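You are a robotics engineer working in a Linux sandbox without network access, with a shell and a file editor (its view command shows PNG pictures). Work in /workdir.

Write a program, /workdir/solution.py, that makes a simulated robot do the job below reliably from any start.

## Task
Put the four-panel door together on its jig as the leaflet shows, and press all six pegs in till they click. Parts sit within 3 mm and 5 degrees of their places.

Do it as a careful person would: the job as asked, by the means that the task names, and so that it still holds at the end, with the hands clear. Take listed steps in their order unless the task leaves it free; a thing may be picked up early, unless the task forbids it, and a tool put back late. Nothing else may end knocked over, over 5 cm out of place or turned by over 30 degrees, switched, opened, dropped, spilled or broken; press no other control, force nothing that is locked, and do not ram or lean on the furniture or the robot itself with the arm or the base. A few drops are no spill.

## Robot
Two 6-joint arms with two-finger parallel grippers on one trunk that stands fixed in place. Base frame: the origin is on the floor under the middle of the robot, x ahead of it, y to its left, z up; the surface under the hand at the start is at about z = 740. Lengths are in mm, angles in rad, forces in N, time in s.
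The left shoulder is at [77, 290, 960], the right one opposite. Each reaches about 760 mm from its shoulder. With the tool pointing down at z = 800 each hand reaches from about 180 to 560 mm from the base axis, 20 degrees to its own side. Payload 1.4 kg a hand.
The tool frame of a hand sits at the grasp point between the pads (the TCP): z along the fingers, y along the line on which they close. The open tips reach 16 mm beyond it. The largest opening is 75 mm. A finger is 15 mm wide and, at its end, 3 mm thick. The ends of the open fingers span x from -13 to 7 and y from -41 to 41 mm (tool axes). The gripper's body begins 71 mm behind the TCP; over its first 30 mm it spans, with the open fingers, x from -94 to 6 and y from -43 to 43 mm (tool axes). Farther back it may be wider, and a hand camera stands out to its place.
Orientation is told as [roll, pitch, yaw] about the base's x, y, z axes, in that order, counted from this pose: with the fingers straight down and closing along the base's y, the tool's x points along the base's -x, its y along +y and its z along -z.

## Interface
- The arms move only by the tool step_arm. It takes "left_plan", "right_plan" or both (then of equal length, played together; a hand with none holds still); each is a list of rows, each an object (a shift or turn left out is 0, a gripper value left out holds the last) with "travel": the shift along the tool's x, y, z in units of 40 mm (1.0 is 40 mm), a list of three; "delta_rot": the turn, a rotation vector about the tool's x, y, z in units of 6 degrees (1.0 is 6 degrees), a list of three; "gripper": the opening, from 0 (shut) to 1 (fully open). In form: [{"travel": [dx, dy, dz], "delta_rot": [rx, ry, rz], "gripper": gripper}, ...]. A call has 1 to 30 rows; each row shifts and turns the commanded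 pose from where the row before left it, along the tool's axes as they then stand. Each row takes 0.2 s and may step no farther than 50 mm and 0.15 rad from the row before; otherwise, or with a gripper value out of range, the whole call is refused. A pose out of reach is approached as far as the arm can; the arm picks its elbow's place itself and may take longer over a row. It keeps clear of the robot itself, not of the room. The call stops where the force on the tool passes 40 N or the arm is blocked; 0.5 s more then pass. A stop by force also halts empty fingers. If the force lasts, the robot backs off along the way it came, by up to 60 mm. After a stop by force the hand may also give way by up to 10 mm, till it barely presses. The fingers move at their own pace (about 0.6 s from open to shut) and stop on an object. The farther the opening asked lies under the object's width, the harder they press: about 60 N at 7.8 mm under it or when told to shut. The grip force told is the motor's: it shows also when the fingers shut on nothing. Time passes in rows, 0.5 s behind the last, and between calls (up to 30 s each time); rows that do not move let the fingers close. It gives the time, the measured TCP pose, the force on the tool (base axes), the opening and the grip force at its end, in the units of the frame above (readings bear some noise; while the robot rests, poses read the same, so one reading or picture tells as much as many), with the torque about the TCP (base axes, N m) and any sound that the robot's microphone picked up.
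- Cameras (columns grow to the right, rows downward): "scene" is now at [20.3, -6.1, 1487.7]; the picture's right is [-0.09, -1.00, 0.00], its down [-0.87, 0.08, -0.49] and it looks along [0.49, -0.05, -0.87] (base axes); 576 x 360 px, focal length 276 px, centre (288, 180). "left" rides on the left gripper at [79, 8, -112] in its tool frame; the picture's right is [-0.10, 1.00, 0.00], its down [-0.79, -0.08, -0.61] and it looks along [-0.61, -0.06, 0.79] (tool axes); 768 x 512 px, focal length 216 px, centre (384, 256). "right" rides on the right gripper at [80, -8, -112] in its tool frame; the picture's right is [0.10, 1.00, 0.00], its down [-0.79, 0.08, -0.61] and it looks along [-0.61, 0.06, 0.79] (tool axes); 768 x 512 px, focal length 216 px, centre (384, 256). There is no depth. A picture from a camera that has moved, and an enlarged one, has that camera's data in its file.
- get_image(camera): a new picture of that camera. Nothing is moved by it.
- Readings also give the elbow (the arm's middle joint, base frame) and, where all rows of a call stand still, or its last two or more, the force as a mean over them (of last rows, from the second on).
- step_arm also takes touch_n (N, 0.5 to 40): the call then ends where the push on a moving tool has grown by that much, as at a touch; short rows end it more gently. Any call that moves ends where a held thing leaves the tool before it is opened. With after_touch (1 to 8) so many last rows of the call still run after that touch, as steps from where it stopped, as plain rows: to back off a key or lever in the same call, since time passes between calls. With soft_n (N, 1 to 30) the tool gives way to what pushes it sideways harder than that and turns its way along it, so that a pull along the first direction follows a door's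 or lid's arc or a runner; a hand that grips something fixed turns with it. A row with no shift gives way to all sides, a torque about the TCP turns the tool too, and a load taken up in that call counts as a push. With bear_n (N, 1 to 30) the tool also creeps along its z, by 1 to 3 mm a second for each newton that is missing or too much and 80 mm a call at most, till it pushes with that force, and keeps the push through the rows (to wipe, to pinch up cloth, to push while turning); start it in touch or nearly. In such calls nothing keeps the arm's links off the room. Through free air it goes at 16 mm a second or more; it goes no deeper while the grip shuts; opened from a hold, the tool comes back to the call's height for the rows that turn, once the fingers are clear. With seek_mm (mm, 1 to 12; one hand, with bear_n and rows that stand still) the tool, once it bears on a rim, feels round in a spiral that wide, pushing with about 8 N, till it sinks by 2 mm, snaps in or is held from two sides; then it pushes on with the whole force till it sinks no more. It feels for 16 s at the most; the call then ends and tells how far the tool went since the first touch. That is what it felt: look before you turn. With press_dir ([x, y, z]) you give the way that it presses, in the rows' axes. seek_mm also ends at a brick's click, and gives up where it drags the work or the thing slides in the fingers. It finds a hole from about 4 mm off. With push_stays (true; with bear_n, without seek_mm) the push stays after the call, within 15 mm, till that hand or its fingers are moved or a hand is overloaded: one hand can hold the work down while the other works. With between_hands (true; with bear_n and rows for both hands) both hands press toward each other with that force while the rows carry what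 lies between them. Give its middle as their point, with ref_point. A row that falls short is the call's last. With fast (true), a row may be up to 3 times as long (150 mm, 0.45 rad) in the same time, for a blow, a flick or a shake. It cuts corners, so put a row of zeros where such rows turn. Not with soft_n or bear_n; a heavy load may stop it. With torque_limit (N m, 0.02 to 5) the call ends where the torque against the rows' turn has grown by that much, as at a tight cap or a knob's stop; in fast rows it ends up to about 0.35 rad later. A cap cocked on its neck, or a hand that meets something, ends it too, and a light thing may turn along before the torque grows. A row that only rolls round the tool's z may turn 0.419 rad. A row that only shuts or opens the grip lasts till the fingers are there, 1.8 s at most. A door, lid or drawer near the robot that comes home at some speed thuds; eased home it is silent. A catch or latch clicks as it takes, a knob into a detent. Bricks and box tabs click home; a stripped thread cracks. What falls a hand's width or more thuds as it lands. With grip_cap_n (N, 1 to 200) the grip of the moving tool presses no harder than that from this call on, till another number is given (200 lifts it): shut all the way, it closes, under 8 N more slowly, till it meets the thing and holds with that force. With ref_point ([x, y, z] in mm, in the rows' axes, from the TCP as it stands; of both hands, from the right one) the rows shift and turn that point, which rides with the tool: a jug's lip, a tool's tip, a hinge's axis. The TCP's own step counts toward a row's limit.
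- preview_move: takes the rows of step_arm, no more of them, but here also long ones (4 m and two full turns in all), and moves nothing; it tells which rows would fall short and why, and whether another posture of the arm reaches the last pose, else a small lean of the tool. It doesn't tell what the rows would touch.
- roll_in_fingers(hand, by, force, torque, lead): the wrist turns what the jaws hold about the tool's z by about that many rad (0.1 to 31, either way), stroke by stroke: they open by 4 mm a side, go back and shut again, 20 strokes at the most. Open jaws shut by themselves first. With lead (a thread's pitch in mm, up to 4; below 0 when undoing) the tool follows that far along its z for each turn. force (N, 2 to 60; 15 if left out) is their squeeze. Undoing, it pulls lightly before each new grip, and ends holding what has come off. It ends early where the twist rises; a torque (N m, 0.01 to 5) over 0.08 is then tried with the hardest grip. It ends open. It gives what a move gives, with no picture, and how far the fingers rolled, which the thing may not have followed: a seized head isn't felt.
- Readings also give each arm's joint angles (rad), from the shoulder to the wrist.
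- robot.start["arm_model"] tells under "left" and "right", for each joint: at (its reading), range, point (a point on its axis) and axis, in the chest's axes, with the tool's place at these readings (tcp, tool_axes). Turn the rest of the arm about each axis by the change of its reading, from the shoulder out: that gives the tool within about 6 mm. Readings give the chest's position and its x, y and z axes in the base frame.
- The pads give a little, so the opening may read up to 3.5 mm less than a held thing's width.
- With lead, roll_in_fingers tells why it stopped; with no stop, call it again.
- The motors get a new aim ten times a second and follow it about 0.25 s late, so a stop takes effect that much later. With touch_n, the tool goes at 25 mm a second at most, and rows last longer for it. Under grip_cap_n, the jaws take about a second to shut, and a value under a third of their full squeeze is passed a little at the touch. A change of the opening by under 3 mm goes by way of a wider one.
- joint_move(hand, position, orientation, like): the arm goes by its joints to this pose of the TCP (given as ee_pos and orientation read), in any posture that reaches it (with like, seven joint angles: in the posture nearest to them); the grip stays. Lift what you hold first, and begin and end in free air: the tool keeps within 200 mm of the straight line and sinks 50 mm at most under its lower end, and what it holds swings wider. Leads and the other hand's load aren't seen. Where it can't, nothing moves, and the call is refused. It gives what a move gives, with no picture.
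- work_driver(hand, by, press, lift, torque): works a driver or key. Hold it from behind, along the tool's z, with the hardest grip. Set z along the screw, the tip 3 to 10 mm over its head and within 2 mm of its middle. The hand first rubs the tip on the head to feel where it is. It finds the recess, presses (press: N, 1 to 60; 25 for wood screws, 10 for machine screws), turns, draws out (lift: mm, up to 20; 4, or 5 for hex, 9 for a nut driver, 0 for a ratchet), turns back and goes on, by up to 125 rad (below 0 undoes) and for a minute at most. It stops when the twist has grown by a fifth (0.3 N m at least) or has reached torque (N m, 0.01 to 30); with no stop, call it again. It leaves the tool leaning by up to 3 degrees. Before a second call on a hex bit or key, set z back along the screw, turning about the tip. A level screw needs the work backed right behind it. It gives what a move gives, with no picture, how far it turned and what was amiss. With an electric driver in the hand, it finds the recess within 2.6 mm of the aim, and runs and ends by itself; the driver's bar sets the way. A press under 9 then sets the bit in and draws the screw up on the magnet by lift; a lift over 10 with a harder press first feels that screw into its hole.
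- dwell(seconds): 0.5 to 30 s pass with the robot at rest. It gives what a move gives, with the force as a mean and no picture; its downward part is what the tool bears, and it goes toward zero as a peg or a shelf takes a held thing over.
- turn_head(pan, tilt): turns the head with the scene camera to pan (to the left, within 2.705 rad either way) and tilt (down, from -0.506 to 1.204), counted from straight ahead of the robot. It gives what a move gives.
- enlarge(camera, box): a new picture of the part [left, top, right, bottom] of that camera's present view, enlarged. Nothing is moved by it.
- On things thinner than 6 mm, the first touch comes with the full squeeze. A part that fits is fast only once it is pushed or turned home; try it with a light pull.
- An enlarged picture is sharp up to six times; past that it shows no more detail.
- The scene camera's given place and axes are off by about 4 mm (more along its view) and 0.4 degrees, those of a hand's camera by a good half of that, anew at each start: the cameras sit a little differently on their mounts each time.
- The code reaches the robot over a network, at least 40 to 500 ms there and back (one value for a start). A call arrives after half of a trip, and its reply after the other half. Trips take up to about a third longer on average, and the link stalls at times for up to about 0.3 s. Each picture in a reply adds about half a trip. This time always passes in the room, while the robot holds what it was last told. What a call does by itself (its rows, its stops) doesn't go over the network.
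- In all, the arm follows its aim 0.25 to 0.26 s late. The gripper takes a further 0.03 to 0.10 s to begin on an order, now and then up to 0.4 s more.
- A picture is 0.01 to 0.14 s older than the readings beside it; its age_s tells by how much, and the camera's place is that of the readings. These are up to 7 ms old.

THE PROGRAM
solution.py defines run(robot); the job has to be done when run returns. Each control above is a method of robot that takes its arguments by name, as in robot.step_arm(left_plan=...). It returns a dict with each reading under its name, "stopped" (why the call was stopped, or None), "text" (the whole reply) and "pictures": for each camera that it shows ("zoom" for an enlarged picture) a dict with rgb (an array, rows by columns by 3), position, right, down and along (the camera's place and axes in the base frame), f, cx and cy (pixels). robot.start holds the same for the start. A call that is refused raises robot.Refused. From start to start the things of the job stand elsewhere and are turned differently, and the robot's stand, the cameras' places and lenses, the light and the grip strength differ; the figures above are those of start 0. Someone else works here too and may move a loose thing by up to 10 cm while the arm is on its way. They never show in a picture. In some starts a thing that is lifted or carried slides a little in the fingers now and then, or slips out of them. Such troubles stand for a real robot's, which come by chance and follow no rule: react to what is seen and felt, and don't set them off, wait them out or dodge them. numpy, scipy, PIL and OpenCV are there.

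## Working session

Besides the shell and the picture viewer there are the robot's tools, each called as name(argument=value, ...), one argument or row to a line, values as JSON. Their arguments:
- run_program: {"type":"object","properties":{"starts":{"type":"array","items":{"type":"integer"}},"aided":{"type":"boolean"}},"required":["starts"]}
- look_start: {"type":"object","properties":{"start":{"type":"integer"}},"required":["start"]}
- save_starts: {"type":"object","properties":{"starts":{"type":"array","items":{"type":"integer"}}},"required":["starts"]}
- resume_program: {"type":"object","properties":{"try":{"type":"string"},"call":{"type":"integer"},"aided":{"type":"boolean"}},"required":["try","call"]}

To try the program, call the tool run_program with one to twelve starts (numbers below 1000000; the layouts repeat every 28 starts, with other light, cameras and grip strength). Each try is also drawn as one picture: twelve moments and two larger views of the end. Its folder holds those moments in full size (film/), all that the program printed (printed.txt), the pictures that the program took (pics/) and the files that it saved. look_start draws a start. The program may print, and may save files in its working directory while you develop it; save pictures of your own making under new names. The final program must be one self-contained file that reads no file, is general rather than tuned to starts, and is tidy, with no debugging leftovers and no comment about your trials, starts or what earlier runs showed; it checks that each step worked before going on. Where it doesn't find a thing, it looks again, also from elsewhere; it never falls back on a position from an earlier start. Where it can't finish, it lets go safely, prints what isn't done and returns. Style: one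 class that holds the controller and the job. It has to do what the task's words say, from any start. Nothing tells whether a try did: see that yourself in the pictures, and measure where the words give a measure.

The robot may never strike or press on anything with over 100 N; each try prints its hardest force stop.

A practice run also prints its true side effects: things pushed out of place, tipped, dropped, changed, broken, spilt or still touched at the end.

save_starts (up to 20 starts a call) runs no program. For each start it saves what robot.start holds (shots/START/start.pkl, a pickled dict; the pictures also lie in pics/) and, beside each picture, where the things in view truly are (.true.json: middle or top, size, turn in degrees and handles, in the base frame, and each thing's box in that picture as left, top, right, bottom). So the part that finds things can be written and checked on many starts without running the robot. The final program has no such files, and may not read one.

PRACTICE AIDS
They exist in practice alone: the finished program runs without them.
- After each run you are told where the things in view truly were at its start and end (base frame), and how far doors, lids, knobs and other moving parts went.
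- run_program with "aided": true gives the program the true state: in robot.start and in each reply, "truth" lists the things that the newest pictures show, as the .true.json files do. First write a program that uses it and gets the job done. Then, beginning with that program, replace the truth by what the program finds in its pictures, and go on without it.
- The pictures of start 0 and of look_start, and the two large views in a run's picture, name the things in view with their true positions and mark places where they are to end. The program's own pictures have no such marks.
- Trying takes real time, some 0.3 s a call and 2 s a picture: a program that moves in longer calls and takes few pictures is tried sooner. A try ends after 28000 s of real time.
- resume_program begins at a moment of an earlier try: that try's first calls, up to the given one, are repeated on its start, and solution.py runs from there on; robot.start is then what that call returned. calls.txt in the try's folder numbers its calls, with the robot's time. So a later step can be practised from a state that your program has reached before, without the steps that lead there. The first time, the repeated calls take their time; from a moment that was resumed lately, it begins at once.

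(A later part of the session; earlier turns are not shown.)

```bash
cd /workdir && cat src/55_survey.py src/80_pegs.py
```

```text
    # ---------------------------------------------------------------- finding things

    @staticmethod
    def distance(kind, points):
        """Signed distance of points, in a thing's own axes, from its blocks."""
        planes, points = SHAPES[kind].planes, np.asarray(points)
        depths = planes[..., :3] @ points.reshape(-1, 3).T + planes[..., 3:]
        return depths.max(1).min(0).reshape(points.shape[:-1])

    def footprint(self, t, level=9):
        """Distance of each cell of the table's map from a thing."""
        local = apply(inv(t.pose), TABLE_MAP)
        local[..., 2] = level
        near = np.hypot(local[..., 0], local[..., 1]) < SHAPES[t.kind].radius + 40
        away = np.full(near.shape, 40.0)
        away[near] = self.distance(t.kind, local[near])
        return away

    def apart(self, a, b):
        """How far two things are from each other, as seen from above."""
        local = apply(inv(flat(*b.pose[:2, 3], 0, yaw_of(b.pose))) @ a.pose, SHAPES[a.kind].edges[:, :3])
        local[:, 2] = 7
        return self.distance(b.kind, local).min()

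    def without(self, *things):
        return [t for t in self.things if not any(t is other for other in things)]

    def map_table(self):
        """Enlarged pictures from the head, and how much each cell of the table's map looks like each material."""
        whole = self.picture("scene")
        camera = self.camera_pose(whole)
        tiles = [self.picture("scene", whole, camera, (x, y, TABLE_Z), 3)
                 for x, side in ((640, 480), (310, 440)) for y in (-side, 0, side)]
        for picture in [whole] + tiles:
            pixel = self.project(picture, camera, TABLE_MAP)
            inside = ((pixel > 2) & (pixel < np.array(picture["rgb"].shape[1::-1]) - 2)).all(-1)
            seen = self.sample(cv2.GaussianBlur(picture["image"], (0, 0), .7), pixel)
            image = seen if picture is whole else np.where(inside[..., None], seen, image)
        colour = self.chroma(image)
        image *= np.exp(4.9 - np.median(colour[..., 2][self.mismatch(colour, TABLE) < 2]))
        return SimpleNamespace(whole=whole, tiles=tiles, camera=camera, image=image, maps=self.likeness({"image": image}, .3))

    def matches(self, kind, layers, yaws):
        """For each cell, how well a thing of this kind fits there, and at which yaw.

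        Each layer is a map with the band of distances from the thing in which it should be high.
        """
        reach = int(SHAPES[kind].radius / CELL) + 8
        steps = np.arange(-reach, reach + 1) * CELL
        scores = []
        for yaw in yaws:
            score = 0
            for layer, level, low, high in layers:
                cells = np.stack(np.broadcast_arrays(steps[:, None], steps[None], level), -1)
                away = self.distance(kind, apply(flat(0, 0, 0, -yaw), cells))
                band = ((away > low) & (away < high)).astype(np.float32)
                score = score + cv2.filter2D(layer, -1, band / band.sum(), borderType=cv2.BORDER_CONSTANT)
            scores.append(score / len(layers))
        return np.max(scores, 0), np.asarray(yaws)[np.argmax(scores, 0)]

    def match_at(self, kind, score, yaw, doubt):
        cell = np.unravel_index(score.argmax(), score.shape)
        return thing(kind, flat(*TABLE_MAP[cell][:2], TABLE_Z, yaw[cell]), doubt)

    def find_fixtures(self, view):
        """The jig, the rack and the pegs that stand in it; None unless they show clearly."""
        table, dark = view.maps[..., TABLE], view.maps[..., [MAT, RACK, PEG]].sum(-1)
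        wood = view.maps[..., WOOD] + view.maps[..., ORANGE]
        score, yaw = self.matches("jig", [(dark + wood, 4, -np.inf, 0), (wood, 12, -np.inf, 0), (table, 4, 4, 14)],
                                  np.arange(-.6, .61, .05))
        jig = self.match_at("jig", score, yaw, TOUCHED)
        outside = self.footprint(jig, 4) > 6
        score, yaw = self.matches("rack", [(dark * outside, 9, -np.inf, 0), (table, 9, 7, 13)], np.arange(0, np.pi, .06))
        rack = self.match_at("rack", score, yaw, TOUCHED)
        self.fit(view.tiles, view.camera, np.zeros((6, 6)), [jig, rack], [jig, rack], (5, 3, 2))
        if not (self.seen(jig) and self.seen(rack)):
            return None
        jig.doubt, rack.doubt = None, RESTING
        pegs = [thing("peg", rack.pose @ flat((k - 2.5) * RACK_PITCH, 0, 4), STANDS / 2) for k in range(6)]
        return [jig, rack] + pegs

    def find_parts(self, view):
        """The missing parts that show on the map, lying flat on the table or the jig's board."""
        fixed, wanted = [t for t in self.things if not t.rides], {kind: self.missing(kind) for kind in GRASPS}
        free = np.min([self.footprint(t, 14 if t is self.jig else 9) for t in fixed if t.kind != "peg"], 0) > 4
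        board = self.footprint(self.jig, 4) < 8
        ground = view.maps[..., TABLE] + view.maps[..., MAT] * board
        wood = view.maps[..., WOOD] + view.maps[..., RACK] * ~board
        scores = {kind: self.matches(kind, [((view.maps[..., ORANGE] if kind == "panel" else wood) * free, 9, -np.inf, 1),
                                            (np.maximum(ground, .7 * ~free), 9, 8, 14)], np.arange(0, np.pi, np.pi / 48))
                  for kind in wanted if wanted[kind]}
        parts = []
        for _ in range(2 * sum(wanted.values())):
            kinds = [kind for kind in scores if sum(t.kind == kind for t in parts) < wanted[kind]]
            kind = max(kinds, key=lambda kind: scores[kind][0].max(), default=None)
            if kind is None or scores[kind][0].max() < .65:
                break
            part = self.match_at(kind, *scores[kind], TOUCHED)
            if self.distance("jig", apply(inv(self.jig.pose) @ part.pose, (0, 0, 4))) < 0:
                part.pose[2, 3], part.fallen = TABLE_Z + BOARD, True
            self.fit(view.tiles, view.camera, np.zeros((6, 6)), fixed + parts + [part], [part], (5, 3, 2))
            self.trace("found", part, round(float(scores[kind][0].max()), 2), part.found, part.shown)
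            taken = self.footprint(part) < 8
            for other in scores if self.seen(part) else [kind]:
                scores[other][0][taken] = 0
            if self.seen(part):
                part.doubt = RESTING
                parts.append(part)
        return parts

    def face_stile(self, view, stile):
        """Turn the stile's axes so that its holes, and so its groove, are at +x."""
        spots = np.array([(x, k * RAIL_PITCH + y, THICK) for x in (5.7, 7.7, 9.7) for y in (-2, 0, 2) for k in (-1, 0, 1)])
        shade = [0, 0]
        for tile in view.tiles:
            pixels = self.project(tile, view.camera, apply(stile.pose, [spots, spots * (-1, 1, 1)]))
            inside = ((pixels > 2) & (pixels < np.array(tile["rgb"].shape[1::-1]) - 2)).all((0, 2))
            shade += (self.sample(tile["image"], pixels).mean(-1) * inside).sum(1)
        if shade[1] < shade[0]:
            stile.pose = stile.pose @ flat(0, 0, 0, np.pi)

    def map_clutter(self, view):
        """Signed distance of each cell from whatever else stands about, and from the table's edge."""
        odd = self.mismatch(self.chroma(cv2.blur(view.image, (3, 3))), TABLE) > 2.5
        known = [self.footprint(t, 4 if t.kind == "jig" else 9) for t in self.things if not t.rides]
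        odd &= (np.min(known, 0) > 16) & (TABLE_MAP[..., 0] > 300)
        odd = cv2.morphologyEx(odd.astype(np.uint8), cv2.MORPH_CLOSE, np.ones((3, 3)))
        _, labels, stats, _ = cv2.connectedComponentsWithStats(cv2.morphologyEx(odd, cv2.MORPH_OPEN, np.ones((4, 4))))
        odd = ((stats[labels, cv2.CC_STAT_AREA] * CELL ** 2 > 3000) & (labels > 0)).astype(np.uint8)
        return CELL * (cv2.distanceTransform(1 - odd, cv2.DIST_L2, 5) - cv2.distanceTransform(odd, cv2.DIST_L2, 5))

    def ground(self, points, things):
        """The height of what lies under each of these points."""
        sky = points.mean(0) + (0, 0, 3e4)
        return sky[2] + self.cast(sky, points - sky, things)[0] * (points - sky)[:, 2]

    def rested(self, kind, x, y, yaw, things, roll=0):
        """The pose in which a part, rolled about its length and let down, comes to rest on these things."""
        rolled = pose(turn=(roll, 0, 0) if kind == "rail" else (0, roll, 0)) @ pose((0, 0, -THICK / 2))
        points = apply(rolled, SHAPES[kind].edges[:, :3])
        least = self.ground(apply(flat(x, y, TABLE_Z, yaw), points), things) - points[:, 2]
        slopes = [(-.2, .2) if roll else (None, None)] * 2
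        z, dx, dy = linprog((1, 0, 0), -np.c_[np.ones(len(points)), points[:, :2]], -least, bounds=[(0, None)] + slopes).x
        return flat(x, y, z, yaw) @ pose(turn=np.arctan([dy, -dx, 0])) @ rolled

    def lean_on(self, part, things, eye):
        """Move a part along the line of sight, which a picture leaves open, till it just touches what is under it."""
        shifts = np.arange(-15, 40)[:, None] * unit(eye - part.pose[:3, 3])
        points = apply(part.pose, SHAPES[part.kind].edges[::2, :3]) + shifts[:, None]
        gaps = [points[..., 2] - TABLE_Z] + [self.distance(t.kind, apply(inv(t.pose), points)) for t in things]
        part.pose = moved(part.pose, shifts[np.argmax(np.min(gaps, (0, 2)) > -1.5)])

    def search(self, view, lost, things):
        """Find a part about where it was lost, though it may lean or lie on these things; None if it doesn't show."""
        middle = np.r_[lost.pose[:2, 3], TABLE_Z + THICK]
        pictures = [self.picture("scene", view.whole, view.camera, middle, 3 if lost.kind == "stile" else 4)]
        near = [thing(t.kind, t.pose, RESTING) for t in things if np.linalg.norm(t.pose[:3, 3] - middle) < 380]

        def explained(extra, tracked, reaches):
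            self.fit(pictures, view.camera, np.zeros((6, 6)), near + extra, tracked, reaches)
            for t in tracked:
                t.doubt = None
            return sum(t.found for t in tracked)

        before, best, most = explained([], near, (5, 3, 2)), None, 20
        spread = np.linspace(0, 1 + lost.searches % 3, 400)[:, None] ** .7 * (40, 40, .6)
        rolls, lost.searches = itertools.cycle((0, .9, 0, -.9, 0, np.pi / 2)), lost.searches + 1
        for (x, y, yaw), roll in zip(self.random.normal((*middle[:2], yaw_of(lost.pose)), spread), rolls):
            part = thing(lost.kind, self.rested(lost.kind, x, y, yaw, near, roll), LEANS * (2, 2, .5, 1, 1, 2))
            if explained([part], [part], (5, 3, 2)) > max(most, .6 * part.shown):
                self.lean_on(part, near, view.camera[:3, 3])
                gain = explained([part], near + [part], (2,)) - before
                if gain > max(most, .5 * part.shown):
                    best, most = part, gain
                    if gain > .85 * part.shown:
                        break
        self.trace("searched", lost, best, most, best and (best.found, best.shown))
        if best:
            best.fallen = apply(best.pose, SHAPES[best.kind].corners)[:, 2].max() > TABLE_Z + THICK + 5 or best.pose[2, 2] < .8
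            best.pose = best.pose if best.fallen else flat(*best.pose[:2, 3], TABLE_Z, yaw_of(best.pose))
            best.doubt = LEANS / 2 if best.fallen else RESTING
        return best

    def place_fixtures(self, view):
        """Take note of where the jig and the rack stand. If one has moved, so has all that is on it."""
        found = self.find_fixtures(view)
        if not self.things and not found:
            raise Setback("the jig and the peg rack can't be made out")
        self.things = self.things or found
        self.jig, rack = self.things[:2]
        loads = [t for t in self.things if t.placed], [t for t in self.loose("peg") if self.apart(t, rack) < 0 and not t.rides]
        for old, new, load in zip(self.things, found or (), loads):
            T = new.pose @ flat(0, 0, 0, np.pi * (new.pose[:3, 0] @ old.pose[:3, 0] < 0))
            if np.linalg.norm(twist(old.pose, T) * LEVER) > 8:
                self.trace("MOVED", old.kind, twist(old.pose, T) * (1, 1, 1, 57, 57, 57))
                for t in load + [old]:
                    t.pose = T @ inv(old.pose) @ t.pose
                for arm in self.arms.values():
                    arm.oriented &= old is rack

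    def missing(self, kind):
        return sum(slot[0] == kind for slot in SLOTS) - sum(t.kind == kind for t in self.things)

    def survey(self):
        """Look over the table, with the arms out of the way, for every part that isn't on the jig yet.

        A part that may be hidden under a held or a fallen one is taken to lie where it lay.
        """
        for arm in self.arms.values():
            if not arm.parked:
                self.park(arm)
        self.note(self.robot.turn_head(pan=.12 * np.sin(2 * self.surveys), tilt=1.0 - .06 * np.sin(1.3 * self.surveys)))
        self.surveys += 1
        view = self.map_table()
        self.place_fixtures(view)
        for arm in self.arms.values():
            if arm.held:
                arm.held.pose = self.tool(arm) @ arm.grasp
        covers = self.lost + [t for t in self.things if t.rides or t.fallen]
        known = [t for kind in GRASPS for t in self.loose(kind) if all(self.apart(t, cover) > 60 for cover in covers)]
        self.things, fresh = self.without(*known), []
        for part in self.find_parts(view):
            same = [t for t in known if t.kind == part.kind and np.linalg.norm(t.pose[:3, 3] - part.pose[:3, 3]) < 6
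                    and abs(np.sin(yaw_of(t.pose) - yaw_of(part.pose))) < .06]
            self.things += same[:1] or [part]
            fresh += [part] * (not same)
        for lost in self.lost:
            doubtful = [t for t in fresh if t.kind == lost.kind and min(self.apart(t, other) for other in self.without(t)) < 5]
            if doubtful or self.missing(lost.kind):
                doubtful = doubtful[:1] * (not self.missing(lost.kind))
                part = self.search(view, (doubtful + [lost])[0], self.without(*doubtful))
                if part:
                    self.things, fresh = self.without(*doubtful) + [part], fresh + [part]
        self.lost.sort(key=lambda lost: -min((self.apart(t, lost) for t in fresh if t.kind == lost.kind), default=0))
        self.lost = [t for kind in GRASPS for t in [t for t in self.lost if t.kind == kind][:self.missing(kind)]]
        for part in fresh:
            if part.kind == "stile":
                self.face_stile(view, part)
        self.clutter = self.map_clutter(view)

    def read_grooves(self, arm, rail, tool, end):
        """Tell from the notches beside one of its tenons which sides of a rail are grooved; None if unclear."""
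        camera = tool @ arm.mount
        picture = self.picture(arm.name, self.robot.start["pictures"][arm.name], camera, apply(rail.pose, (end * 55, 0, 9)), 5)
        ys, zs = np.arange(12.2, 16.1, .25), np.arange(15.5, 2, -.25)
        notches = []
        for side in (1, -1):
            face = np.stack(np.broadcast_arrays(end * 54.6, side * ys[None], zs[:, None]), -1)
            patch = self.sample(picture["image"], self.project(picture, camera, apply(rail.pose, face)))
            shade = np.log(patch.reshape(len(zs), 2, -1, 3).mean(2) + 3)
            steps = shade[:-3] - shade[3:]
            notches.append(float(abs(2 * steps[4:-4] - steps[:-8] - steps[8:]).max()))
        self.trace("grooves", np.round(notches, 2).tolist())
        if max(notches) < .5 or any(.3 < notch < .5 for notch in notches):
            return None
        return int(notches[0] > .4) - int(notches[1] > .4)

    def inspect(self, rail):
        """Look at a rail's ends from close by. Returns whether it became clear which of its sides are grooved."""
        views = [(end, offset, tilt) for end in (1, -1) for offset in (45, 20, 70) for tilt in np.arange(0, .75, .1)]
        poses = np.array([grasp_pose(end * offset, 0, np.pi * (end > 0), tilt, 26) for end, offset, tilt in views])
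        beyond = np.array([abs(apply(T, self.arms["left"].mount[:3, 3])[0]) for T in poses])
        room = np.array([self.room(arm, rail.pose @ poses) for arm in self.arms.values()])
        cost = abs(beyond - 150) / 20 + .15 / np.clip(room, .01, .3) + [(2 * (tilt - .3)) ** 2 for _, _, tilt in views]
        cost[(room < .05) | (self.clearance(rail.pose @ poses, 54, rail) < 6)] = np.inf
        for _ in range(4):
            side, k = np.unravel_index(cost.argmin(), cost.shape)
            if not np.isfinite(cost[side, k]):
                break
            arm = self.arms[HANDS[side]]
            tool = self.approach(arm, rail, poses[k], 54, (45, 0))
            rail.groove = self.read_grooves(arm, rail, tool, views[k][0])
            if rail.groove is not None:
                return True
            cost[side] += [3 * (end == views[k][0]) for end, _, _ in views]
            cost[side, k] = np.inf
        return False

    # ---------------------------------------------------------------- pegs

    def peg_stances(self, arm, point, peg):
        """For each tilt of the fingers, the least cost of holding the peg at a point, and the heading for it."""
        headings = np.arctan2(*(point - arm.base)[1::-1]) + np.arange(-1, 1.1, .25)
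        poses = np.array([flat(*point, yaw) @ peg_grasp(tilt) for tilt in PEG_TILTS for yaw in headings])
        room = np.minimum(self.room(arm, poses), self.room(arm, flat(0, 0, 22) @ poses))
        gap = self.clearance(poses, 22, peg)
        cost = np.where((room > .04) & (gap > 1), .15 / np.clip(room, .01, .3) + 2 / np.clip(gap, 1, 6), np.inf)
        cost = cost.reshape(len(PEG_TILTS), -1) + (headings - headings.mean()) ** 2
        return cost.min(1), headings[cost.argmin(1)]

    def peg_route(self, mouth):
        """The best arm, peg and grasp for a hole, with the headings at the peg and at the hole."""
        routes = []
        begun = [peg for peg in self.loose("peg") if np.linalg.norm(peg.pose[:2, 3] - mouth[:2]) < 8]
        for arm in self.arms.values():
            there, leave = self.peg_stances(arm, mouth - (0, 0, HOLE_DEPTH), begun[0] if begun else None)
            for peg in begun or self.loose("peg"):
                here, take = self.peg_stances(arm, peg.pose[:3, 3], peg)
                cost = here + there + 4 * (PEG_TILTS - .25) ** 2 + .2 * arm.parked - arm.side * peg.pose[0, 3] / 1000
                k = cost.argmin()
                routes.append((cost[k], arm, peg, peg_grasp(PEG_TILTS[k]), take[k], leave[k]))
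        if not routes or not np.isfinite(min(r[0] for r in routes)):
            raise Setback("no peg can be brought to the hole")
        return min(routes, key=lambda r: r[0])[1:]

    def draw_peg(self, arm, peg, grasp, heading):
        """Grip a standing peg and draw it out, unless the squeeze has made it click."""
        def goal():
            return peg.pose @ flat(0, 0, 0, heading - yaw_of(peg.pose)) @ grasp

        self.use(arm)
        self.travel(arm, self.above(arm, goal(), 50), grip=22)
        self.sight(arm, peg)
        self.glide(arm, self.above(arm, goal(), 18))
        self.sight(arm, peg, around=apply(peg.pose, (0, 0, 22)))
        self.glide(arm, goal(), stride=6)
        self.settle(arm, goal(), 1.8, 6)
        self.clicked = False
        self.set_grip(arm, 0, grip_cap_n=45)
        tool = self.look(arm)
        if tool is None or not 4 < arm.width < 9:
            raise Setback("the fingers missed the peg")
        arm.held, arm.grasp, arm.origin = peg, inv(tool) @ goal() @ inv(grasp), peg.pose
        peg.rides, peg.fallen = True, False
        self.trace("peg grasp", inv(arm.grasp)[:3, 3] - grasp[:3, 3], arm.width)
        if not self.clicked:
            self.glide(arm, self.above(arm, moved(tool, 12 * arm.origin[:3, 2]), 10), stride=4, free=False)

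    def mouth(self, hole):
        """The middle of a hole's rim."""
        if hole[1] > 0:
            return apply(self.jig.pose, (*hole[1:], DOOR_TOP))
        return apply(self.stile().pose, (17 - HOLE_INSET, hole[2], THICK))

    def sink_peg(self, arm, hole, heading):
        """Feel the held peg into a hole and press it down till it clicks."""
        peg = arm.held

        def goal(x, y, z):
            return flat(*self.mouth(hole), heading) @ flat(x, y, z) @ inv(arm.grasp)

        self.use(arm)
        self.travel(arm, goal(0, 0, 20))
        self.sight(arm, peg, around=self.mouth(hole) + (0, 0, 22), zoom=4)
        self.trace("peg grasp", arm.grasp[:3, 3], arm.grasp[:3, 2], arm.width)
        for x, y in ((-.8, 0), (-2, 0), (0, 0), (-3.5, 0), (-5, 0), (-1, 2), (-1, -2), (2, 0)):
            self.glide(arm, goal(x, y, 5), stride=5, free=False)
            self.look(arm, [self.stile()] * (hole[1] < 0), around=self.mouth(hole))
            self.settle(arm, goal(x, y, 4), 1, 2)
            self.glide(arm, goal(x, y, -HOLE_DEPTH), stride=2.5, free=False)
            self.look(arm, learn=False)
            self.trace("peg at", x, y, peg.pose[:3, 3] - self.mouth(hole), arm.force, self.stile())
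            if peg.pose[2, 3] < self.mouth(hole)[2] - 3.5:
                break
        else:
            raise Setback("the peg doesn't find its hole")
        for force in (8, 12, 16, 20, 24):
            if self.clicked or self.press(arm, force)["stopped"]:
                break
            self.trace("pressed", force, arm.force)

    def set_peg(self, hole):
        """Bring a peg to a hole and press it till it clicks. One that stays silent, or pops, is gripped anew."""
        for _ in range(4):
            arm = next((arm for arm in self.arms.values() if arm.held), None)
            if arm is None:
                arm, peg, grasp, take, arm.heading = self.peg_route(self.mouth(hole))
                self.trace("peg route", arm.name, peg.pose[:3, 3], grasp[:3, 2], take, arm.heading)
                self.draw_peg(arm, peg, grasp, take)
            peg = arm.held
            if not self.clicked or np.linalg.norm(peg.pose[:2, 3] - self.mouth(hole)[:2]) > 8:
                self.clicked = False
                self.sink_peg(arm, hole, arm.heading)
            self.play(arm, [arm.read])
            self.set_grip(arm, 18)
            peg.pose, peg.rides, arm.held = flat(*self.mouth(hole) - (0, 0, HOLE_DEPTH)), False, None
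            self.glide(arm, self.above(arm, self.tool(arm), 25), stride=6, free=False)
            if self.clicked:
                peg.placed = hole
                return
            self.trace("NO CLICK")
        raise Setback("the peg doesn't click")
```

```bash
cd /workdir && cat src/70_handle.py
```

```text
    # ---------------------------------------------------------------- handling parts

    def use(self, arm):
        """Clear the way for an arm."""
        for other in self.arms.values():
            if other is not arm and not other.parked:
                self.park(other)

    def loose(self, kind):
        return [t for t in self.things if t.kind == kind and not t.placed]

    def sight(self, arm, part, **options):
        """Look at a part that has to be in view."""
        tool = self.look(arm, [part], **options)
        if tool is None or not self.seen(part):
            if part.kind == "peg":
                part.fallen = True
            else:
                self.forget(part)
            raise Setback("the %s isn't where it was" % part.kind)
        return tool

    def approach(self, arm, part, place, opening, heights):
        """Come down toward a TCP pose given in a part's axes, looking at the part from each height."""
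        self.use(arm)
        self.travel(arm, self.above(arm, part.pose @ place, heights[0]), grip=opening)
        self.sight(arm, part)
        planned = None
        for _ in range(3):
            goal = part.pose @ place
            if self.room(arm, goal) < .01 or self.clearance(goal[None], opening, part)[0] < 0:
                break
            if planned is not None and np.linalg.norm(twist(planned, goal) * LEVER) < 10:
                return tool
            self.glide(arm, self.above(arm, goal, heights[1]))
            planned, tool = goal, self.sight(arm, part)
        raise Setback("the %s lies differently" % part.kind)

    def pick(self, arm, part, grasp):
        """Grip a part and measure how it sits in the fingers."""
        width = GRASPS[part.kind].width
        self.approach(arm, part, grasp, width + SPARE_OPENING, (65, 22))
        self.glide(arm, part.pose @ grasp, stride=10)
        self.settle(arm, part.pose @ grasp, 1.5, 3)
        self.set_grip(arm, 0, grip_cap_n=GRASPS[part.kind].force)
        if not -4.5 < arm.width - width < 2.5:
            raise Setback("the fingers missed the %s" % part.kind)
        self.look(arm, [part])
        arm.held, arm.grasp, arm.origin = part, inv(self.tool(arm)) @ part.pose, part.pose
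        part.rides, part.fallen, part.doubt = True, False, RESTING

    def let_go(self, arm, level, spare):
        """Open the fingers from a part that rests at this height, and rise."""
        part, tool = arm.held, self.tool(arm)
        T = tool @ arm.grasp
        self.set_grip(arm, arm.width + spare)
        part.pose, part.rides, arm.held = flat(*T[:2, 3], level, yaw_of(T)), False, None
        self.glide(arm, self.above(arm, tool, 30), stride=10, free=False)

    def put_down(self, arm, spot):
        part = arm.held
        self.use(arm)
        self.travel(arm, self.above(arm, spot @ inv(arm.grasp), 25))
        self.look(arm)
        self.glide(arm, moved(spot, [0, 0, -2]) @ inv(arm.grasp), stride=8, free=False)
        self.let_go(arm, spot[2, 3], SPARE_OPENING)
        self.look(arm, [part])

    def lay_open(self, part):
        """Move a part to where it can be seen from all sides."""
        cost = self.grasp_costs(part, [part.pose])
        if not np.isfinite(cost.min()):
            return self.nudge(part) if part.fallen else self.fetch(part)
        side, way = np.unravel_index(cost.argmin(), cost.shape)
        arm = self.arms[HANDS[side]]
        self.pick(arm, part, GRASPS[part.kind].poses[way])
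        self.release(arm)

    def bring(self, kind, uses):
        """Pick up a part, by way of the table if need be. Returns the arm and the place that the part is for.

        uses tells for a part what each arm and grasp costs at each place.
        """
        for _ in range(9):
            costs = [(self.grasp_costs(part, [part.pose]).min(), part) for part in self.loose(kind)]
            handy = [part for cost, part in sorted(costs, key=lambda pair: pair[0]) if np.isfinite(cost)]
            far = [part for cost, part in costs if not np.isfinite(cost)]
            if kind == "rail" and handy and handy[0].groove is None:
                if not self.inspect(handy[0]):
                    self.lay_open(handy[0])
                continue
            routes = (self.route(part, uses(part)) for part in handy)
            route = next((route for route in routes if np.isfinite(route.cost)), None)
            if route is None and not far:
                for part in handy:
                    part.groove = None
                raise Setback("no fitting %s can be found and gripped" % kind)
            if route is None:
                self.fetch(min(far, key=lambda part: part.pose[0, 3]))
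                continue
            self.trace("route", route.slot, route.cost, route.arm.name, route.part.pose[:2, 3], route.grasp[:3, 3], route.grasp[:3, 2],
                       route.spot is not None and (route.spot[:2, 3], yaw_of(route.spot)))
            arm, part = route.arm, route.part
            self.pick(arm, part, route.grasp)
            if route.spot is None:
                arm.grasp, arm.origin = [arm.grasp, arm.origin] @ flat(0, 0, 0, route.turn)
                part.groove = part.groove and part.groove * round(np.cos(route.turn))
                return arm, route.slot
            self.put_down(arm, route.spot)
        raise Setback("the %s can't be gripped the right way" % kind)

    def held_at(self, arm, lead, x, y, yaw, z, force):
        """The TCP's goal for a point lead of the held part to be at (x, y) on the jig and bear on it; yaw in degrees."""
        T = self.jig.pose @ flat(x, y, BOARD + z, np.radians(yaw))
        return self.bearing(arm, T @ inv(arm.grasp @ flat(*lead)), self.jig.pose[:3, :2] @ force, apply(T, (0, 0, THICK / 2)))

    def on_jig(self, part, point=(0, 0, 0)):
        return apply(inv(self.jig.pose) @ part.pose, point)

    def rails(self):
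        """The rails on the jig, from right to left."""
        return sorted((t for t in self.things if t.kind == "rail" and t.placed), key=lambda t: self.on_jig(t)[1])

    def stile(self):
        return next(t for t in self.things if t.kind == "stile")

    def caught(self, part, slot):
        """Whether a part lies in line with its place, and so far in that it can be pushed home."""
        T = inv(self.jig.pose) @ part.pose
        x, y, z = T[:3, 3]
        return CAUGHT[part.kind] < x < slot[1] + 5 and abs(y - slot[2]) < 10 and z < BOARD + 6 and abs(T[1, 0]) < .12

    def enter_rail(self, arm, slot):
        """Put one corner of the tenon into the mortise, bring it to that side, then straighten and push."""
        part, (_, home, y) = arm.held, slot

        def goal(x, aside, yaw=0, z=-1, force=(0, 0)):
            return self.held_at(arm, (RAIL_END, 0), x, y + aside, yaw, z, force)

        self.travel(arm, goal(-24, 3, 8, 28))
        self.look(arm)
        for low, force in ((-1.5, .7), (-1, 1.5), (-3, 2), (0, 3), (-5, 3)):
            self.glide(arm, goal(-22, 3, 8, 7))
            self.look(arm)
            self.glide(arm, goal(-17, 3, 8, low - 3.5), goal(8, 3, 8, low, (force, 0)), stride=4, free=False)
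            self.glide(arm, goal(8, 2, 8, low, (force, 0)), goal(8, -6, 8, low, (force, -2 * force)),
                       goal(12, -5, 2, low, (force, -force)), goal(18, -3, force=(force, 0)), goal(27, 0, force=(force, 0)),
                       stride=4, free=False)
            self.look(arm, learn=False)
            self.trace("rail", part, force)
            if 10 < home - self.on_jig(part)[0] < 14:
                self.glide(arm, goal(22, 0, force=(3, 0)), stride=4, free=False)
                self.look(arm, learn=False)
                self.trace("rail again", part)
            if self.caught(part, slot):
                self.glide(arm, goal(22 - max(home - self.on_jig(part)[0], 0), 0, -np.sign(y)), stride=3, free=False)
                self.let_go(arm, TABLE_Z + BOARD, 12)
                return
            self.glide(arm, goal(-15, 0, 0, 0), stride=6, free=False)
        raise Setback("the rail's tenon doesn't go in")

    def enter_between_rails(self, arm, slot):
        """Lead a panel or muntin in between the rails' tenons, outer corner first, and on into the grooves."""
        part, side = arm.held, int(np.sign(slot[2]))
        lead, rails = 27.3 if part.kind == "panel" else 4.6, [self.rails()[k] for k in (1, 1 + side)]

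        def goal(x, y, yaw=0, z=0, force=0):
            return self.held_at(arm, (lead, 0), x, y + drift, -side * yaw, z, (force, 0))

        drift = 0
        self.travel(arm, goal(-146, slot[2], 6, 28))
        self.look(arm, rails)
        for low, force in ((0, 0), (-2, .7), (0, 1.5), (-4, 2)):
            self.glide(arm, goal(-145, slot[2], 6, 7))
            self.look(arm, rails)
            inner, outer = (self.on_jig(rail, (-RAIL_END, 0, 0)) for rail in rails)
            play = side * (outer[1] - inner[1]) - 2 * (TENON_SIDE + TONGUE_SIDE)
            first = outer[1] - side * (TENON_SIDE + TONGUE_SIDE + max(3, play / 2))
            middle = inner[1] + side * (TENON_SIDE + TONGUE_SIDE + max(2, play / 2))
            x = max(inner[0], outer[0])
            self.trace("play", inner, outer, play)
            self.glide(arm, goal(x - 11, first, 6, low - 1.5), stride=5, free=False)
            self.glide(arm, goal(x + 1, first, 6, low), goal(x + 1, middle + side, 6, low), goal(x + 10, middle, 0, low - 1.5),
                       goal(x + 17, middle, 0, low - 1.5, force), stride=3, free=False)
            self.look(arm, rails, learn=False)
            self.trace("between", part, *rails)
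            front = self.on_jig(part, (lead, 0, 0))
            if front[0] > x + 5 and front[2] < BOARD + 5:
                self.glide(arm, goal(-84, (2 * middle + slot[2]) / 3, 0, low - 1.5, force), stride=3, free=False)
                self.look(arm, rails, learn=False)
                self.trace("entered", part, *rails)
            if self.caught(part, slot):
                self.let_go(arm, TABLE_Z + BOARD, 8)
                return
            self.glide(arm, goal(-143, middle, 0, 0), stride=6, free=False)
            drift -= np.clip(.7 * (front[1] - middle), -3, 3)
        raise Setback("the %s doesn't go in between the rails" % part.kind)

    def enter_stile(self, arm, slot):
        """Tap the stile aslant onto the three tenons, one after the other. Each that is in follows it sideways."""
        part, rails = arm.held, self.rails()
        side = 1 if inv(arm.grasp)[1, 3] > 0 else -1
        taps = {k: iter(enumerate(TAPS)) for k in (-side, 0, side)}
        slants, drift = {-side: (4, 4), 0: (4, 3.2), side: (2.6, 0)}, 0

        def tenon(k):
            return self.on_jig(rails[k + 1], (-RAIL_END, 0, 0))

        def mortise(k):
            return self.on_jig(part, (17, k * RAIL_PITCH, 0)) - tenon(k)

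        def goal(k, depth, aside, slant, z=-.5, force=(0, 0)):
            return self.held_at(arm, (17, k * RAIL_PITCH), *tenon(k)[:2] + (depth, aside), side * slant, z, force)

        self.travel(arm, goal(-side, -8, 0, 4, 25))
        self.look(arm, rails)
        self.glide(arm, goal(-side, -6, 0, 4, 6))
        self.look(arm, rails)
        self.glide(arm, goal(-side, -6, 0, 4, -1.5), stride=5, free=False)
        while (k := next((k for k in taps if mortise(k)[0] < 8.3), None)) is not None:
            count, (aside, sweep) = next(taps[k], (None, (0, 0)))
            if count is None:
                raise Setback("the stile doesn't go onto the tenons")
            (slant, last), y, sweep = slants[k], aside + drift, side * sweep
            self.glide(arm, goal(k, min(mortise(k)[0], 3), y - sweep, slant, force=(-.6, 0)), goal(k, 9, y - sweep, slant),
                       goal(k, 9, y + sweep, slant, force=(.5, sweep / 3)),
                       goal(k, 11.5, y + sweep / 2, last, force=(min(1.5 + count / 2, 5), 0)), stride=2.5, free=False)
            self.look(arm, rails, learn=False)
            self.trace("tapped", k, count, aside, sweep, round(drift, 1), mortise(k), part, [round(tenon(j)[1], 1) for j in (-1, 0, 1)])
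            drift -= 0 if sweep else np.clip(.7 * (mortise(k)[1] - aside), -3, 3)
        self.glide(arm, goal(0, 11, -tenon(0)[1], 0), stride=2.5, free=False)
        self.look(arm, learn=False)
        self.let_go(arm, TABLE_Z + BOARD, 6)

    def vantages(self, x, y):
        """Bring a hand's camera over a point of the jig, in one way after the other."""
        ways = [(arm, self.jig.pose @ grasp_pose(x, y, yaw, tilt, 70), abs(yaw) + 2 * abs(tilt - .2) + 3 * arm.parked)
                for arm in self.arms.values() for yaw in (0, -.5, .5) for tilt in (.2, .4, .6)]
        ways.sort(key=lambda way: way[2] + .15 / np.clip(self.room(*way[:2]), 1e-3, .3))
        for arm, goal, _ in ways[:3]:
            self.use(arm)
            self.travel(arm, goal, grip=75)
            yield arm
        raise Setback("the door can't be made out")

    def overlook(self, targets, x=-95, y=0):
        """Look at things on the jig from above a point of it; from elsewhere too if they don't show."""
        for arm in self.vantages(x, y):
            if self.look(arm, targets) is not None and all(self.seen(t) for t in targets):
                return

    def seek(self, arm, part, guesses):
        """Look for a part on the jig at one pose after the other. Returns whether it was found."""
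        before = part.pose
        for part.pose in guesses:
            if self.look(arm, [part] + self.rails()) is not None and self.seen(part):
                return True
        part.pose = before
        return False

    def push_stance(self, start, end, level):
        """The cost, the arm and the first TCP pose of the best way to move the shut fingertips over the jig."""
        way = np.r_[end - start, 0]
        poses = np.array([grasp_pose(0, 0, np.arctan2(way[1], way[0]) + turn, tilt, 4 + level)
                          for turn in (np.pi / 2, -np.pi / 2) for tilt in np.arange(-.3, .65, .1)])
        poses[:, :2, 3] = start - 12 * poses[:, :2, 2]
        poses, ends = self.jig.pose @ poses, self.jig.pose @ pose(way) @ poses
        awkward = 4 / np.clip(self.clearance(poses, 0), .1, 6) + 4 * (np.tile(np.arange(-.3, .65, .1), 2) - .2) ** 2
        cost = np.array([awkward + .15 / np.clip(self.room(arm, np.array([poses, ends])).min(0), 1e-3, .3) + 2 * arm.parked
                         for arm in self.arms.values()])
        side, k = np.unravel_index(cost.argmin(), cost.shape)
        return cost.min(), self.arms[HANDS[side]], poses[k]

    def push(self, start, end, targets, missing=None, level=BOARD):
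        """Move the shut fingertips from start to end, both in the jig's axes, and lift them again.

        With missing, a function that tells how far the work has yet to go, they creep on till it is there.
        """
        start, end = np.array(start, float), np.array(end, float)
        cost, arm, first = self.push_stance(start, end, level)
        ahead = unit(end - start)

        def tips(at, z=0):
            return moved(first, self.jig.pose[:3, :3] @ np.r_[at - start, z])

        self.trace("push", arm.name, first[:3, 2], cost)
        self.use(arm)
        self.travel(arm, tips(start, 22), grip=0)
        self.look(arm, targets)
        self.glide(arm, tips(start), stride=10)
        self.glide(arm, tips(end), stride=4, free=False)
        for _ in range(10 if missing else 0):
            self.look(arm, targets, learn=False)
            self.trace("creep", end, missing(), *targets)
            if missing() < .4 or not all(self.seen(t) for t in targets):
                break
            end = end + ahead * np.clip(.7 * missing(), .8, 1.5)
            self.glide(arm, tips(end), free=False)
        self.glide(arm, tips(end - 12 * ahead), tips(end - 12 * ahead, 35), stride=10, free=False)
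        return arm

    def nudge(self, part):
        """Push a fallen part off what it leans on, or topple it from its edge, the way that leaves it most level."""
        others = [thing("room for a peg", t.pose) if t.kind == "peg" else t for t in self.without(part)]
        outline, normal = apply(part.pose, SHAPES[part.kind].edges[:, :3]), part.pose[:3, 2]
        yaw, on_edge, options = yaw_of(part.pose), abs(normal[2]) < .45, []
        for angle, length in itertools.product(yaw + np.arange(8) * np.pi / 4, (25, 50, 90)):
            axes = flat(*outline[:, :2].mean(0), TABLE_Z, angle)
            local = apply(inv(axes), outline)
            met = local[abs(local[:, 1]) < 5]
            rear, top = met[:, 0].min(), met[met[:, 0] < met[:, 0].min() + 12, 2].max()
            lane = apply(axes, [(x, y, 0) for x in np.arange(rear - 17, rear + length, 3) for y in (-8, 0, 8)])
            level = self.ground(lane, others).max() - TABLE_Z
            rests = [self.rested(part.kind, *apply(axes, (x, 0, 0))[:2], yaw, others) for x in np.linspace(0, length, 7)]
            heights, uphill = np.array([T[2, 3] for T in rests]) - TABLE_Z, -normal @ axes[:3, 0]
            if level < top - 6 and np.diff(heights).max() < 3 and (on_edge or uphill < .14):
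                level = max(level, top - 14) if on_edge else level
                start, end = apply(inv(self.jig.pose) @ axes, [(rear - 12, 0, 0), (rear + length - 3, 0, 0)])[:, :2]
                cost = self.push_stance(start, end, level)[0] + heights[-1] / 4 + 30 * np.linalg.norm(rests[-1][2, :2])
                cost += length * (1 + 2 * np.cos(angle)) / 50 - 5 * on_edge * abs(uphill) + self.random.uniform(0, 3)
                options.append((cost, start, end, level, rests[-1]))
        cost, start, end, level, rest = min(options, key=lambda option: option[0], default=[np.inf] * 5)
        self.trace("nudge", cost, start, end, level)
        if cost > 55:
            raise Setback("the fallen %s can neither be gripped nor pushed" % part.kind)
        self.push(start, end, [part], level=level)
        part.pose = rest
        self.forget(part)
        self.survey()

    def seat(self, part):
        """Push a part along the jig till it sits in its place."""
        _, home, y = part.placed
        rear = SHAPES[part.kind].corners[:, 0].max() + 3
        spots = (-90, 90) if part.kind == "stile" else (0,)
        for extra in (8, 12, 16, 22, None):
            backs = [self.on_jig(part, (0, spot, 0)) for spot in spots]
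            short = [home - back[0] for back in backs]
            part.seated = max(short) < (1 if part.kind in ("stile", "rail") else 2)
            if part.seated:
                return
            if extra is None:
                raise Setback("the %s doesn't go home" % part.kind)
            x, aside, _ = backs[np.argmax(short)] if min(short) < 1 else self.on_jig(part)
            pusher = self.push((x - rear - 8, aside), (home - rear + extra, aside), [part])
            way = twist(part.pose, self.jig.pose @ flat(home, y, BOARD))
            guesses = [moved(part.pose, way * share) for share in np.linspace(1, 0, int(max(short) / 15) + 2)]
            any(self.seek(arm, part, guesses) for arm in itertools.chain([pusher], self.vantages(home, y)))
            self.trace("pushed", part, *self.rails())

    def close_rails(self):
        """Push the end rails in against the panels, so that the three tenons stand as the stile's mortises do."""
        rails = self.rails()
        self.overlook(rails)
        for side in (1, -1):
            rail = rails[1 + side]
            splay = side * (self.on_jig(rail, (-RAIL_END, 0, 0)) - self.on_jig(rails[1], (-RAIL_END, 0, 0)))[1] - RAIL_PITCH
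            self.trace("splay", side, splay, *rails)
            if splay > 1.5:
                self.push((-98, self.on_jig(rail, (-42, 0, 0))[1] + side * 28), (-98, side * (RAIL_PITCH + 16.6)), [rail])
                self.overlook(rails)

    def square(self, within):
        """Push the loose stile along itself till the door is square within so many mm."""
        stile = self.stile()
        for _ in range(4):
            self.overlook([stile], -110)
            x, y, _ = self.on_jig(stile)
            self.trace("square", stile)
            if abs(y) < within:
                return
            side = np.sign(y)
            self.push((x, y + side * 141), (x, y + side * 133), [stile], lambda: side * self.on_jig(stile)[1])
        if abs(y) > 2:
            raise Setback("the door stays out of square")
```

```bash
cd /workdir && cat src/85_job.py src/90_run.py; cat t31.py; cat t22.py; cat off.py
```

```text
    # ---------------------------------------------------------------- the job

    def withdraw(self, arm):
        """Slide a held part back out of the door. One that is caught in its place, or sticks, is let go there."""
        part = arm.held
        self.look(arm, learn=False)
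        slot = next((slot for slot in self.empty(SLOTS) if slot[0] == part.kind and self.caught(part, slot)), None)
        out = SLIDES[part.kind][0]
        if slot is None and self.on_jig(part)[0] > out:
            self.glide(arm, moved(self.tool(arm), self.jig.pose[:3, 0] * (out - self.on_jig(part)[0])), stride=5, free=False)
            self.look(arm, learn=False)
        self.trace("withdrawn", part, slot)
        if self.on_jig(part)[0] > out + 12:
            arm.grasp = arm.grasp @ flat(0, 0, 0, np.pi * (part.pose[:3, 0] @ self.jig.pose[:3, 0] < 0))
            part.placed, part.fallen = slot, slot is None
            self.let_go(arm, TABLE_Z + BOARD, 8)

    def release(self, arm):
        """Put down what a hand still holds, or open it where it is, and lift it clear."""
        part = arm.held
        if part and arm.width < 2.5:
            self.lose(arm)
        if part is None:
            self.set_grip(arm, min(arm.width + 10, 75))
            return self.glide(arm, self.above(arm, self.tool(arm), 30), stride=10, free=False)
        part.pose = self.tool(arm) @ arm.grasp
        T = inv(self.jig.pose) @ part.pose
        if part.kind != "peg" and T[2, 3] < BOARD + 12 and -175 < T[0, 3] < 0 and abs(T[1, 3]) < 135 and abs(T[1, 0]) < .2:
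            self.withdraw(arm)
        if arm.held:
            spots = self.free_spots(part)
            poses = spots @ inv(arm.grasp)
            cost = .15 / np.clip(self.room(arm, poses), 1e-3, .3) + np.hypot(spots[:, 0, 3] - 350, spots[:, 1, 3]) / 200
            cost += 20 * (self.clearance(poses, arm.width + SPARE_OPENING, part, False) < 3)
            self.put_down(arm, spots[cost.argmin()] if cost.min() < 20 else arm.origin)

    def take_stock(self):
        """Free the hands, look over the table, and find out how the hands stand if that isn't known."""
        for arm in self.arms.values():
            keeps_peg = arm.held and arm.held.kind == "peg" and arm.width > 2.5
            if (arm.held or not arm.parked) and not keeps_peg:
                self.release(arm)
        for _ in range(3):
            self.survey()
            if not any(self.missing(kind) for kind in GRASPS):
                break
        for arm in self.arms.values():
            if not arm.oriented:
                self.find_bearings(arm)

    def persist(self, step, *arguments):
        """Do a step. After each setback, take stock and try again."""
        for attempt in range(10):
            try:
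                if attempt:
                    self.take_stock()
                return step(*arguments)
            except Setback as setback:
                self.trace("SETBACK", setback)
                reason = str(setback)
                print("Setback:", reason)
        raise Setback(reason)

    def find_bearings(self, arm):
        """Find out how a hand truly stands, by looks at the jig."""
        self.use(arm)
        found, arm.looks = 0, []
        for x, y, height in ((-110, 90, 100), (-150, 150, 70), (-160, 60, 130), (-120, 130, 150), (-140, 100, 60)):
            self.travel(arm, self.jig.pose @ grasp_pose(x, -y * arm.side, 0, .4, height))
            found += self.look(arm) is not None
            arm.oriented = found == 2
            if arm.oriented:
                return
        raise Setback("the %s hand's camera doesn't find the jig" % arm.name)

    def clear_work(self):
        """Take away the loose parts that lie on the jig, just before it, or on other things."""
        work = thing("room to work", self.jig.pose)
        for _ in range(6):
            parts = [t for kind in GRASPS for t in self.loose(kind) if t.fallen or self.apart(t, work) < 0]
            if not parts:
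                return
            self.trace("clearing", *parts)
            self.lay_open(max(parts, key=lambda t: t.pose[2, 3]))
        raise Setback("the jig can't be cleared")

    def add_part(self, stage):
        """Bring a part to one of the empty places of a stage and lead it in."""
        kind, slots = stage[0][0], self.empty(stage)
        self.clear_work()
        if not all(t.seated for t in self.things if t.placed) or not slots:
            return
        if kind == "stile":
            self.close_rails()
        arm, slot = self.bring(kind, lambda part: self.slot_costs(part, slots))
        part = arm.held
        {"rail": self.enter_rail, "stile": self.enter_stile}.get(kind, self.enter_between_rails)(arm, slot)
        part.placed = slot
        if kind == "rail":
            self.look(arm, [part])

    def empty(self, places):
        return [place for place in places if not any(t.placed == place for t in self.things)]

    def assemble(self):
        for arm in self.arms.values():
            self.persist(self.calibrate, arm)
        self.persist(self.take_stock)
        for stage in STAGES:
            while self.empty(stage):
                self.trace("=====", stage[0][0])
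                self.persist(self.add_part, stage)
                for part in [t for t in self.things if t.placed and not t.seated]:
                    self.persist(self.seat, part)
        self.persist(self.square, 1.5)
        for _ in range(3):
            for hole in HOLES:
                self.trace("=====", hole)
                self.persist(self.set_peg, hole)
            self.persist(self.square, 1.2)
            if self.clicked:
                return
            for t in self.things:
                t.placed = None if t.kind == "peg" else t.placed
        raise Setback("a peg keeps coming loose")

    def run(self):
        try:
            self.assemble()
            print("The door is together and pegged.")
        except (Setback, self.robot.Refused) as reason:
            print("Stopped: %s. Not in place: %s." % (reason, ", ".join(place[0] for place in self.empty(SLOTS + HOLES)) or "none"))
        for arm in self.arms.values():
            for step in [self.release] * bool(arm.held) + [self.park] * (not arm.parked):
                try:
                    step(arm)
                except (Setback, self.robot.Refused) as reason:
                    print("The %s hand isn't clear: %s." % (arm.name, reason))
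def run(robot):
    DoorAssembly(robot).run()
import glob,re,sys
for d in sorted(glob.glob(f'runs/{sys.argv[1]}_start*'),key=lambda d:int(d.split('start')[-1])):
    try: L=open(d+'/log.txt').read().splitlines()
    except: continue
    s=int(d.split('start')[-1]); T='\n'.join(L)
    rails=len(re.findall(r'\] rail ra',T)); ent=len(re.findall(r'\] entered',T)); taps=''.join(m for m in re.findall(r'tapped -?\d (\d+)',T))
    print(f"== {s} (L{s%28}) calls {L[-1].split()[0]} strokes {T.count('] stroke ')} rail {rails} ent {ent} push {T.count('] push ')} taps {taps} pegat {T.count('peg at')} noclick {T.count('NO CLICK')} lookfail {T.count('FAIL')} slid {T.count('SLID')}")
    for l in L:
        if 'SETBACK' in l or 'STOPPED' in l: print('    ',l[:110])
import sys; sys.path.insert(0,'.')
from tools import *
import types,time,glob
src=open('src/00_head.py').read()+"\n\n"+"".join(open(f).read() for f in sorted(glob.glob('src/[1-8]*.py')))
exec(src)
np.set_printoptions(precision=1,suppress=True,linewidth=200)
def controller(s):
    f=[f for f in sorted(glob.glob('runs/03[1-8]_start*/cp_01.pkl')) if int(f.split('start')[1].split('/')[0])%28==s%28]
    if not f: return None
    n,start,st=pickle.load(open(f[0],'rb'))
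    c=DoorAssembly(SimpleNamespace(start=start)); c.trace=lambda *a:None
    for k in('things','jig','clutter'): setattr(c,k,st[k])
    return c
if __name__=='__main__':
  rng=np.random.default_rng(0)
  for s in map(int,sys.argv[1:]):
    c=controller(s)
    if c is None: continue
    for kind in('rail','panel','panel','muntin','panel','stile'):
      for _ in range({'rail':3,'panel':1,'muntin':2,'stile':1}[kind]+(kind=='panel' and not c.loose('muntin'))):
            p=min(c.loose(kind),key=lambda t:(c.grasp_costs(t,[t.pose]).min(),t.pose[0,3]))
            if not np.isfinite(c.grasp_costs(p,[p.pose]).min()):
                tr=[]; c.trace=lambda *a:tr.append(a[1:]); t0=time.time(); ch=c.best_chart(p); t1=time.time()-t0; charts=[t for t in tr if len(t)==3]
                path=[(*p.pose[:2,3].round().tolist(),round(np.degrees(yaw_of(p.pose))))]
                pu=c.pusher(kind,GRASPS['stile'].poses[-1] if ch.rake else None)
                try:
                    for k in range(16):
                        st=c.best_stroke(ch,pu,p)
                        if st.cost>ch.cost+(3 if k else 20): path.append('RISE'); break
                        T=st.goal; d=twist(p.pose,T); m=np.linalg.norm(d[:2])+30*abs(d[5])
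                        p.pose=moved(T,np.r_[rng.normal(size=2)*m*.08,0,0,0,rng.normal()*m*.003]); path.append((*p.pose[:2,3].round().tolist(),round(np.degrees(yaw_of(p.pose)))))
                        if c.grasp_costs(p,[p.pose]).min()<4.5+k/2: break
                    else: path.append('LIMIT')
                except Setback as e: path.append('FAIL')
                print(s,kind,'%.0fs'%t1,charts,len(path)-1,path[0],path[-2:] if isinstance(path[-1],str) else path[-1],flush=True)
            c.things=[t for t in c.things if t is not p]
# offline controller from a checkpoint
import sys; sys.path.insert(0,'/workdir')
from tools import *
import types,time,glob
src=open('/workdir/src/00_head.py').read()+"\n\n"+"".join(open(f).read() for f in sorted(glob.glob('/workdir/src/[1-8]*.py')))
exec(compile(src,'offsrc','exec'))
np.set_printoptions(precision=1,suppress=True,linewidth=200)
def P6(T,ref=None):
    if ref is not None: T=inv(ref)@T
    e=Rotation.from_matrix(T[:3,:3]).as_euler("xyz",degrees=True)
    return "(%.1f %.1f %.1f | %.1f %.1f %.1f)"%(*T[:3,3],*e)
def ctrl(f,quiet=False):
    n,start,st=pickle.load(open(f,'rb'))
    c=DoorAssembly(SimpleNamespace(start=start)); 
    for k,v in st.items(): setattr(c,k,v)
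    for t in c.things:
        t.searches=0; t.fallen=getattr(t,'fallen',False); t.seated=getattr(t,'seated',bool(t.placed))
    for a in c.arms.values(): a.oriented=True
    c.trace=(lambda *a:None) if quiet else lambda what,*a:print(what,*[x.kind[:2]+P6(x.pose,c.jig.pose) if hasattr(x,'kind') else x for x in a])
    return c
def feed(c,run,n):
    """scene pictures from pics/n_scene.png on"""
    def pic(name,whole=None,camera=None,around=None,zoom=1):
        if whole is None: p=load(f'{run}/pics/{n:03d}_scene.png')
        else:
            ps=[load(f) for k in range(1,9) for f in glob.glob(f'{run}/pics/{n+k:03d}_zoom.png')]
            ps=[p for p in ps if np.allclose(p['along'],whole['along'],atol=1e-3)]
            p=min(ps,key=lambda p:np.linalg.norm((c.project(p,camera,around)-(288,180))/(288,180))+abs(p['f']/whole['f']-zoom)*.05); p['zoom']=p['f']/whole['f']
        p['image']=p['rgb'].astype(np.float32)*c.gains[name]; return p
    c.picture=pic; c.robot.turn_head=lambda **k:None; c.note=lambda r:None
    for a in c.arms.values(): a.parked=True
def show(c,p,cam,things,out,s=2):
    im=cv2.resize(p['rgb'][:,:,::-1].copy(),None,fx=s,fy=s,interpolation=cv2.INTER_CUBIC)
    e=c.expected_edges(p,cam,c.things,things)
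    for u in e.pixel: cv2.circle(im,(int(u[0]*s*16-8),int(u[1]*s*16-8)),12,(0,255,0),-1,cv2.LINE_AA,4)
    cv2.imwrite(out,im)
```

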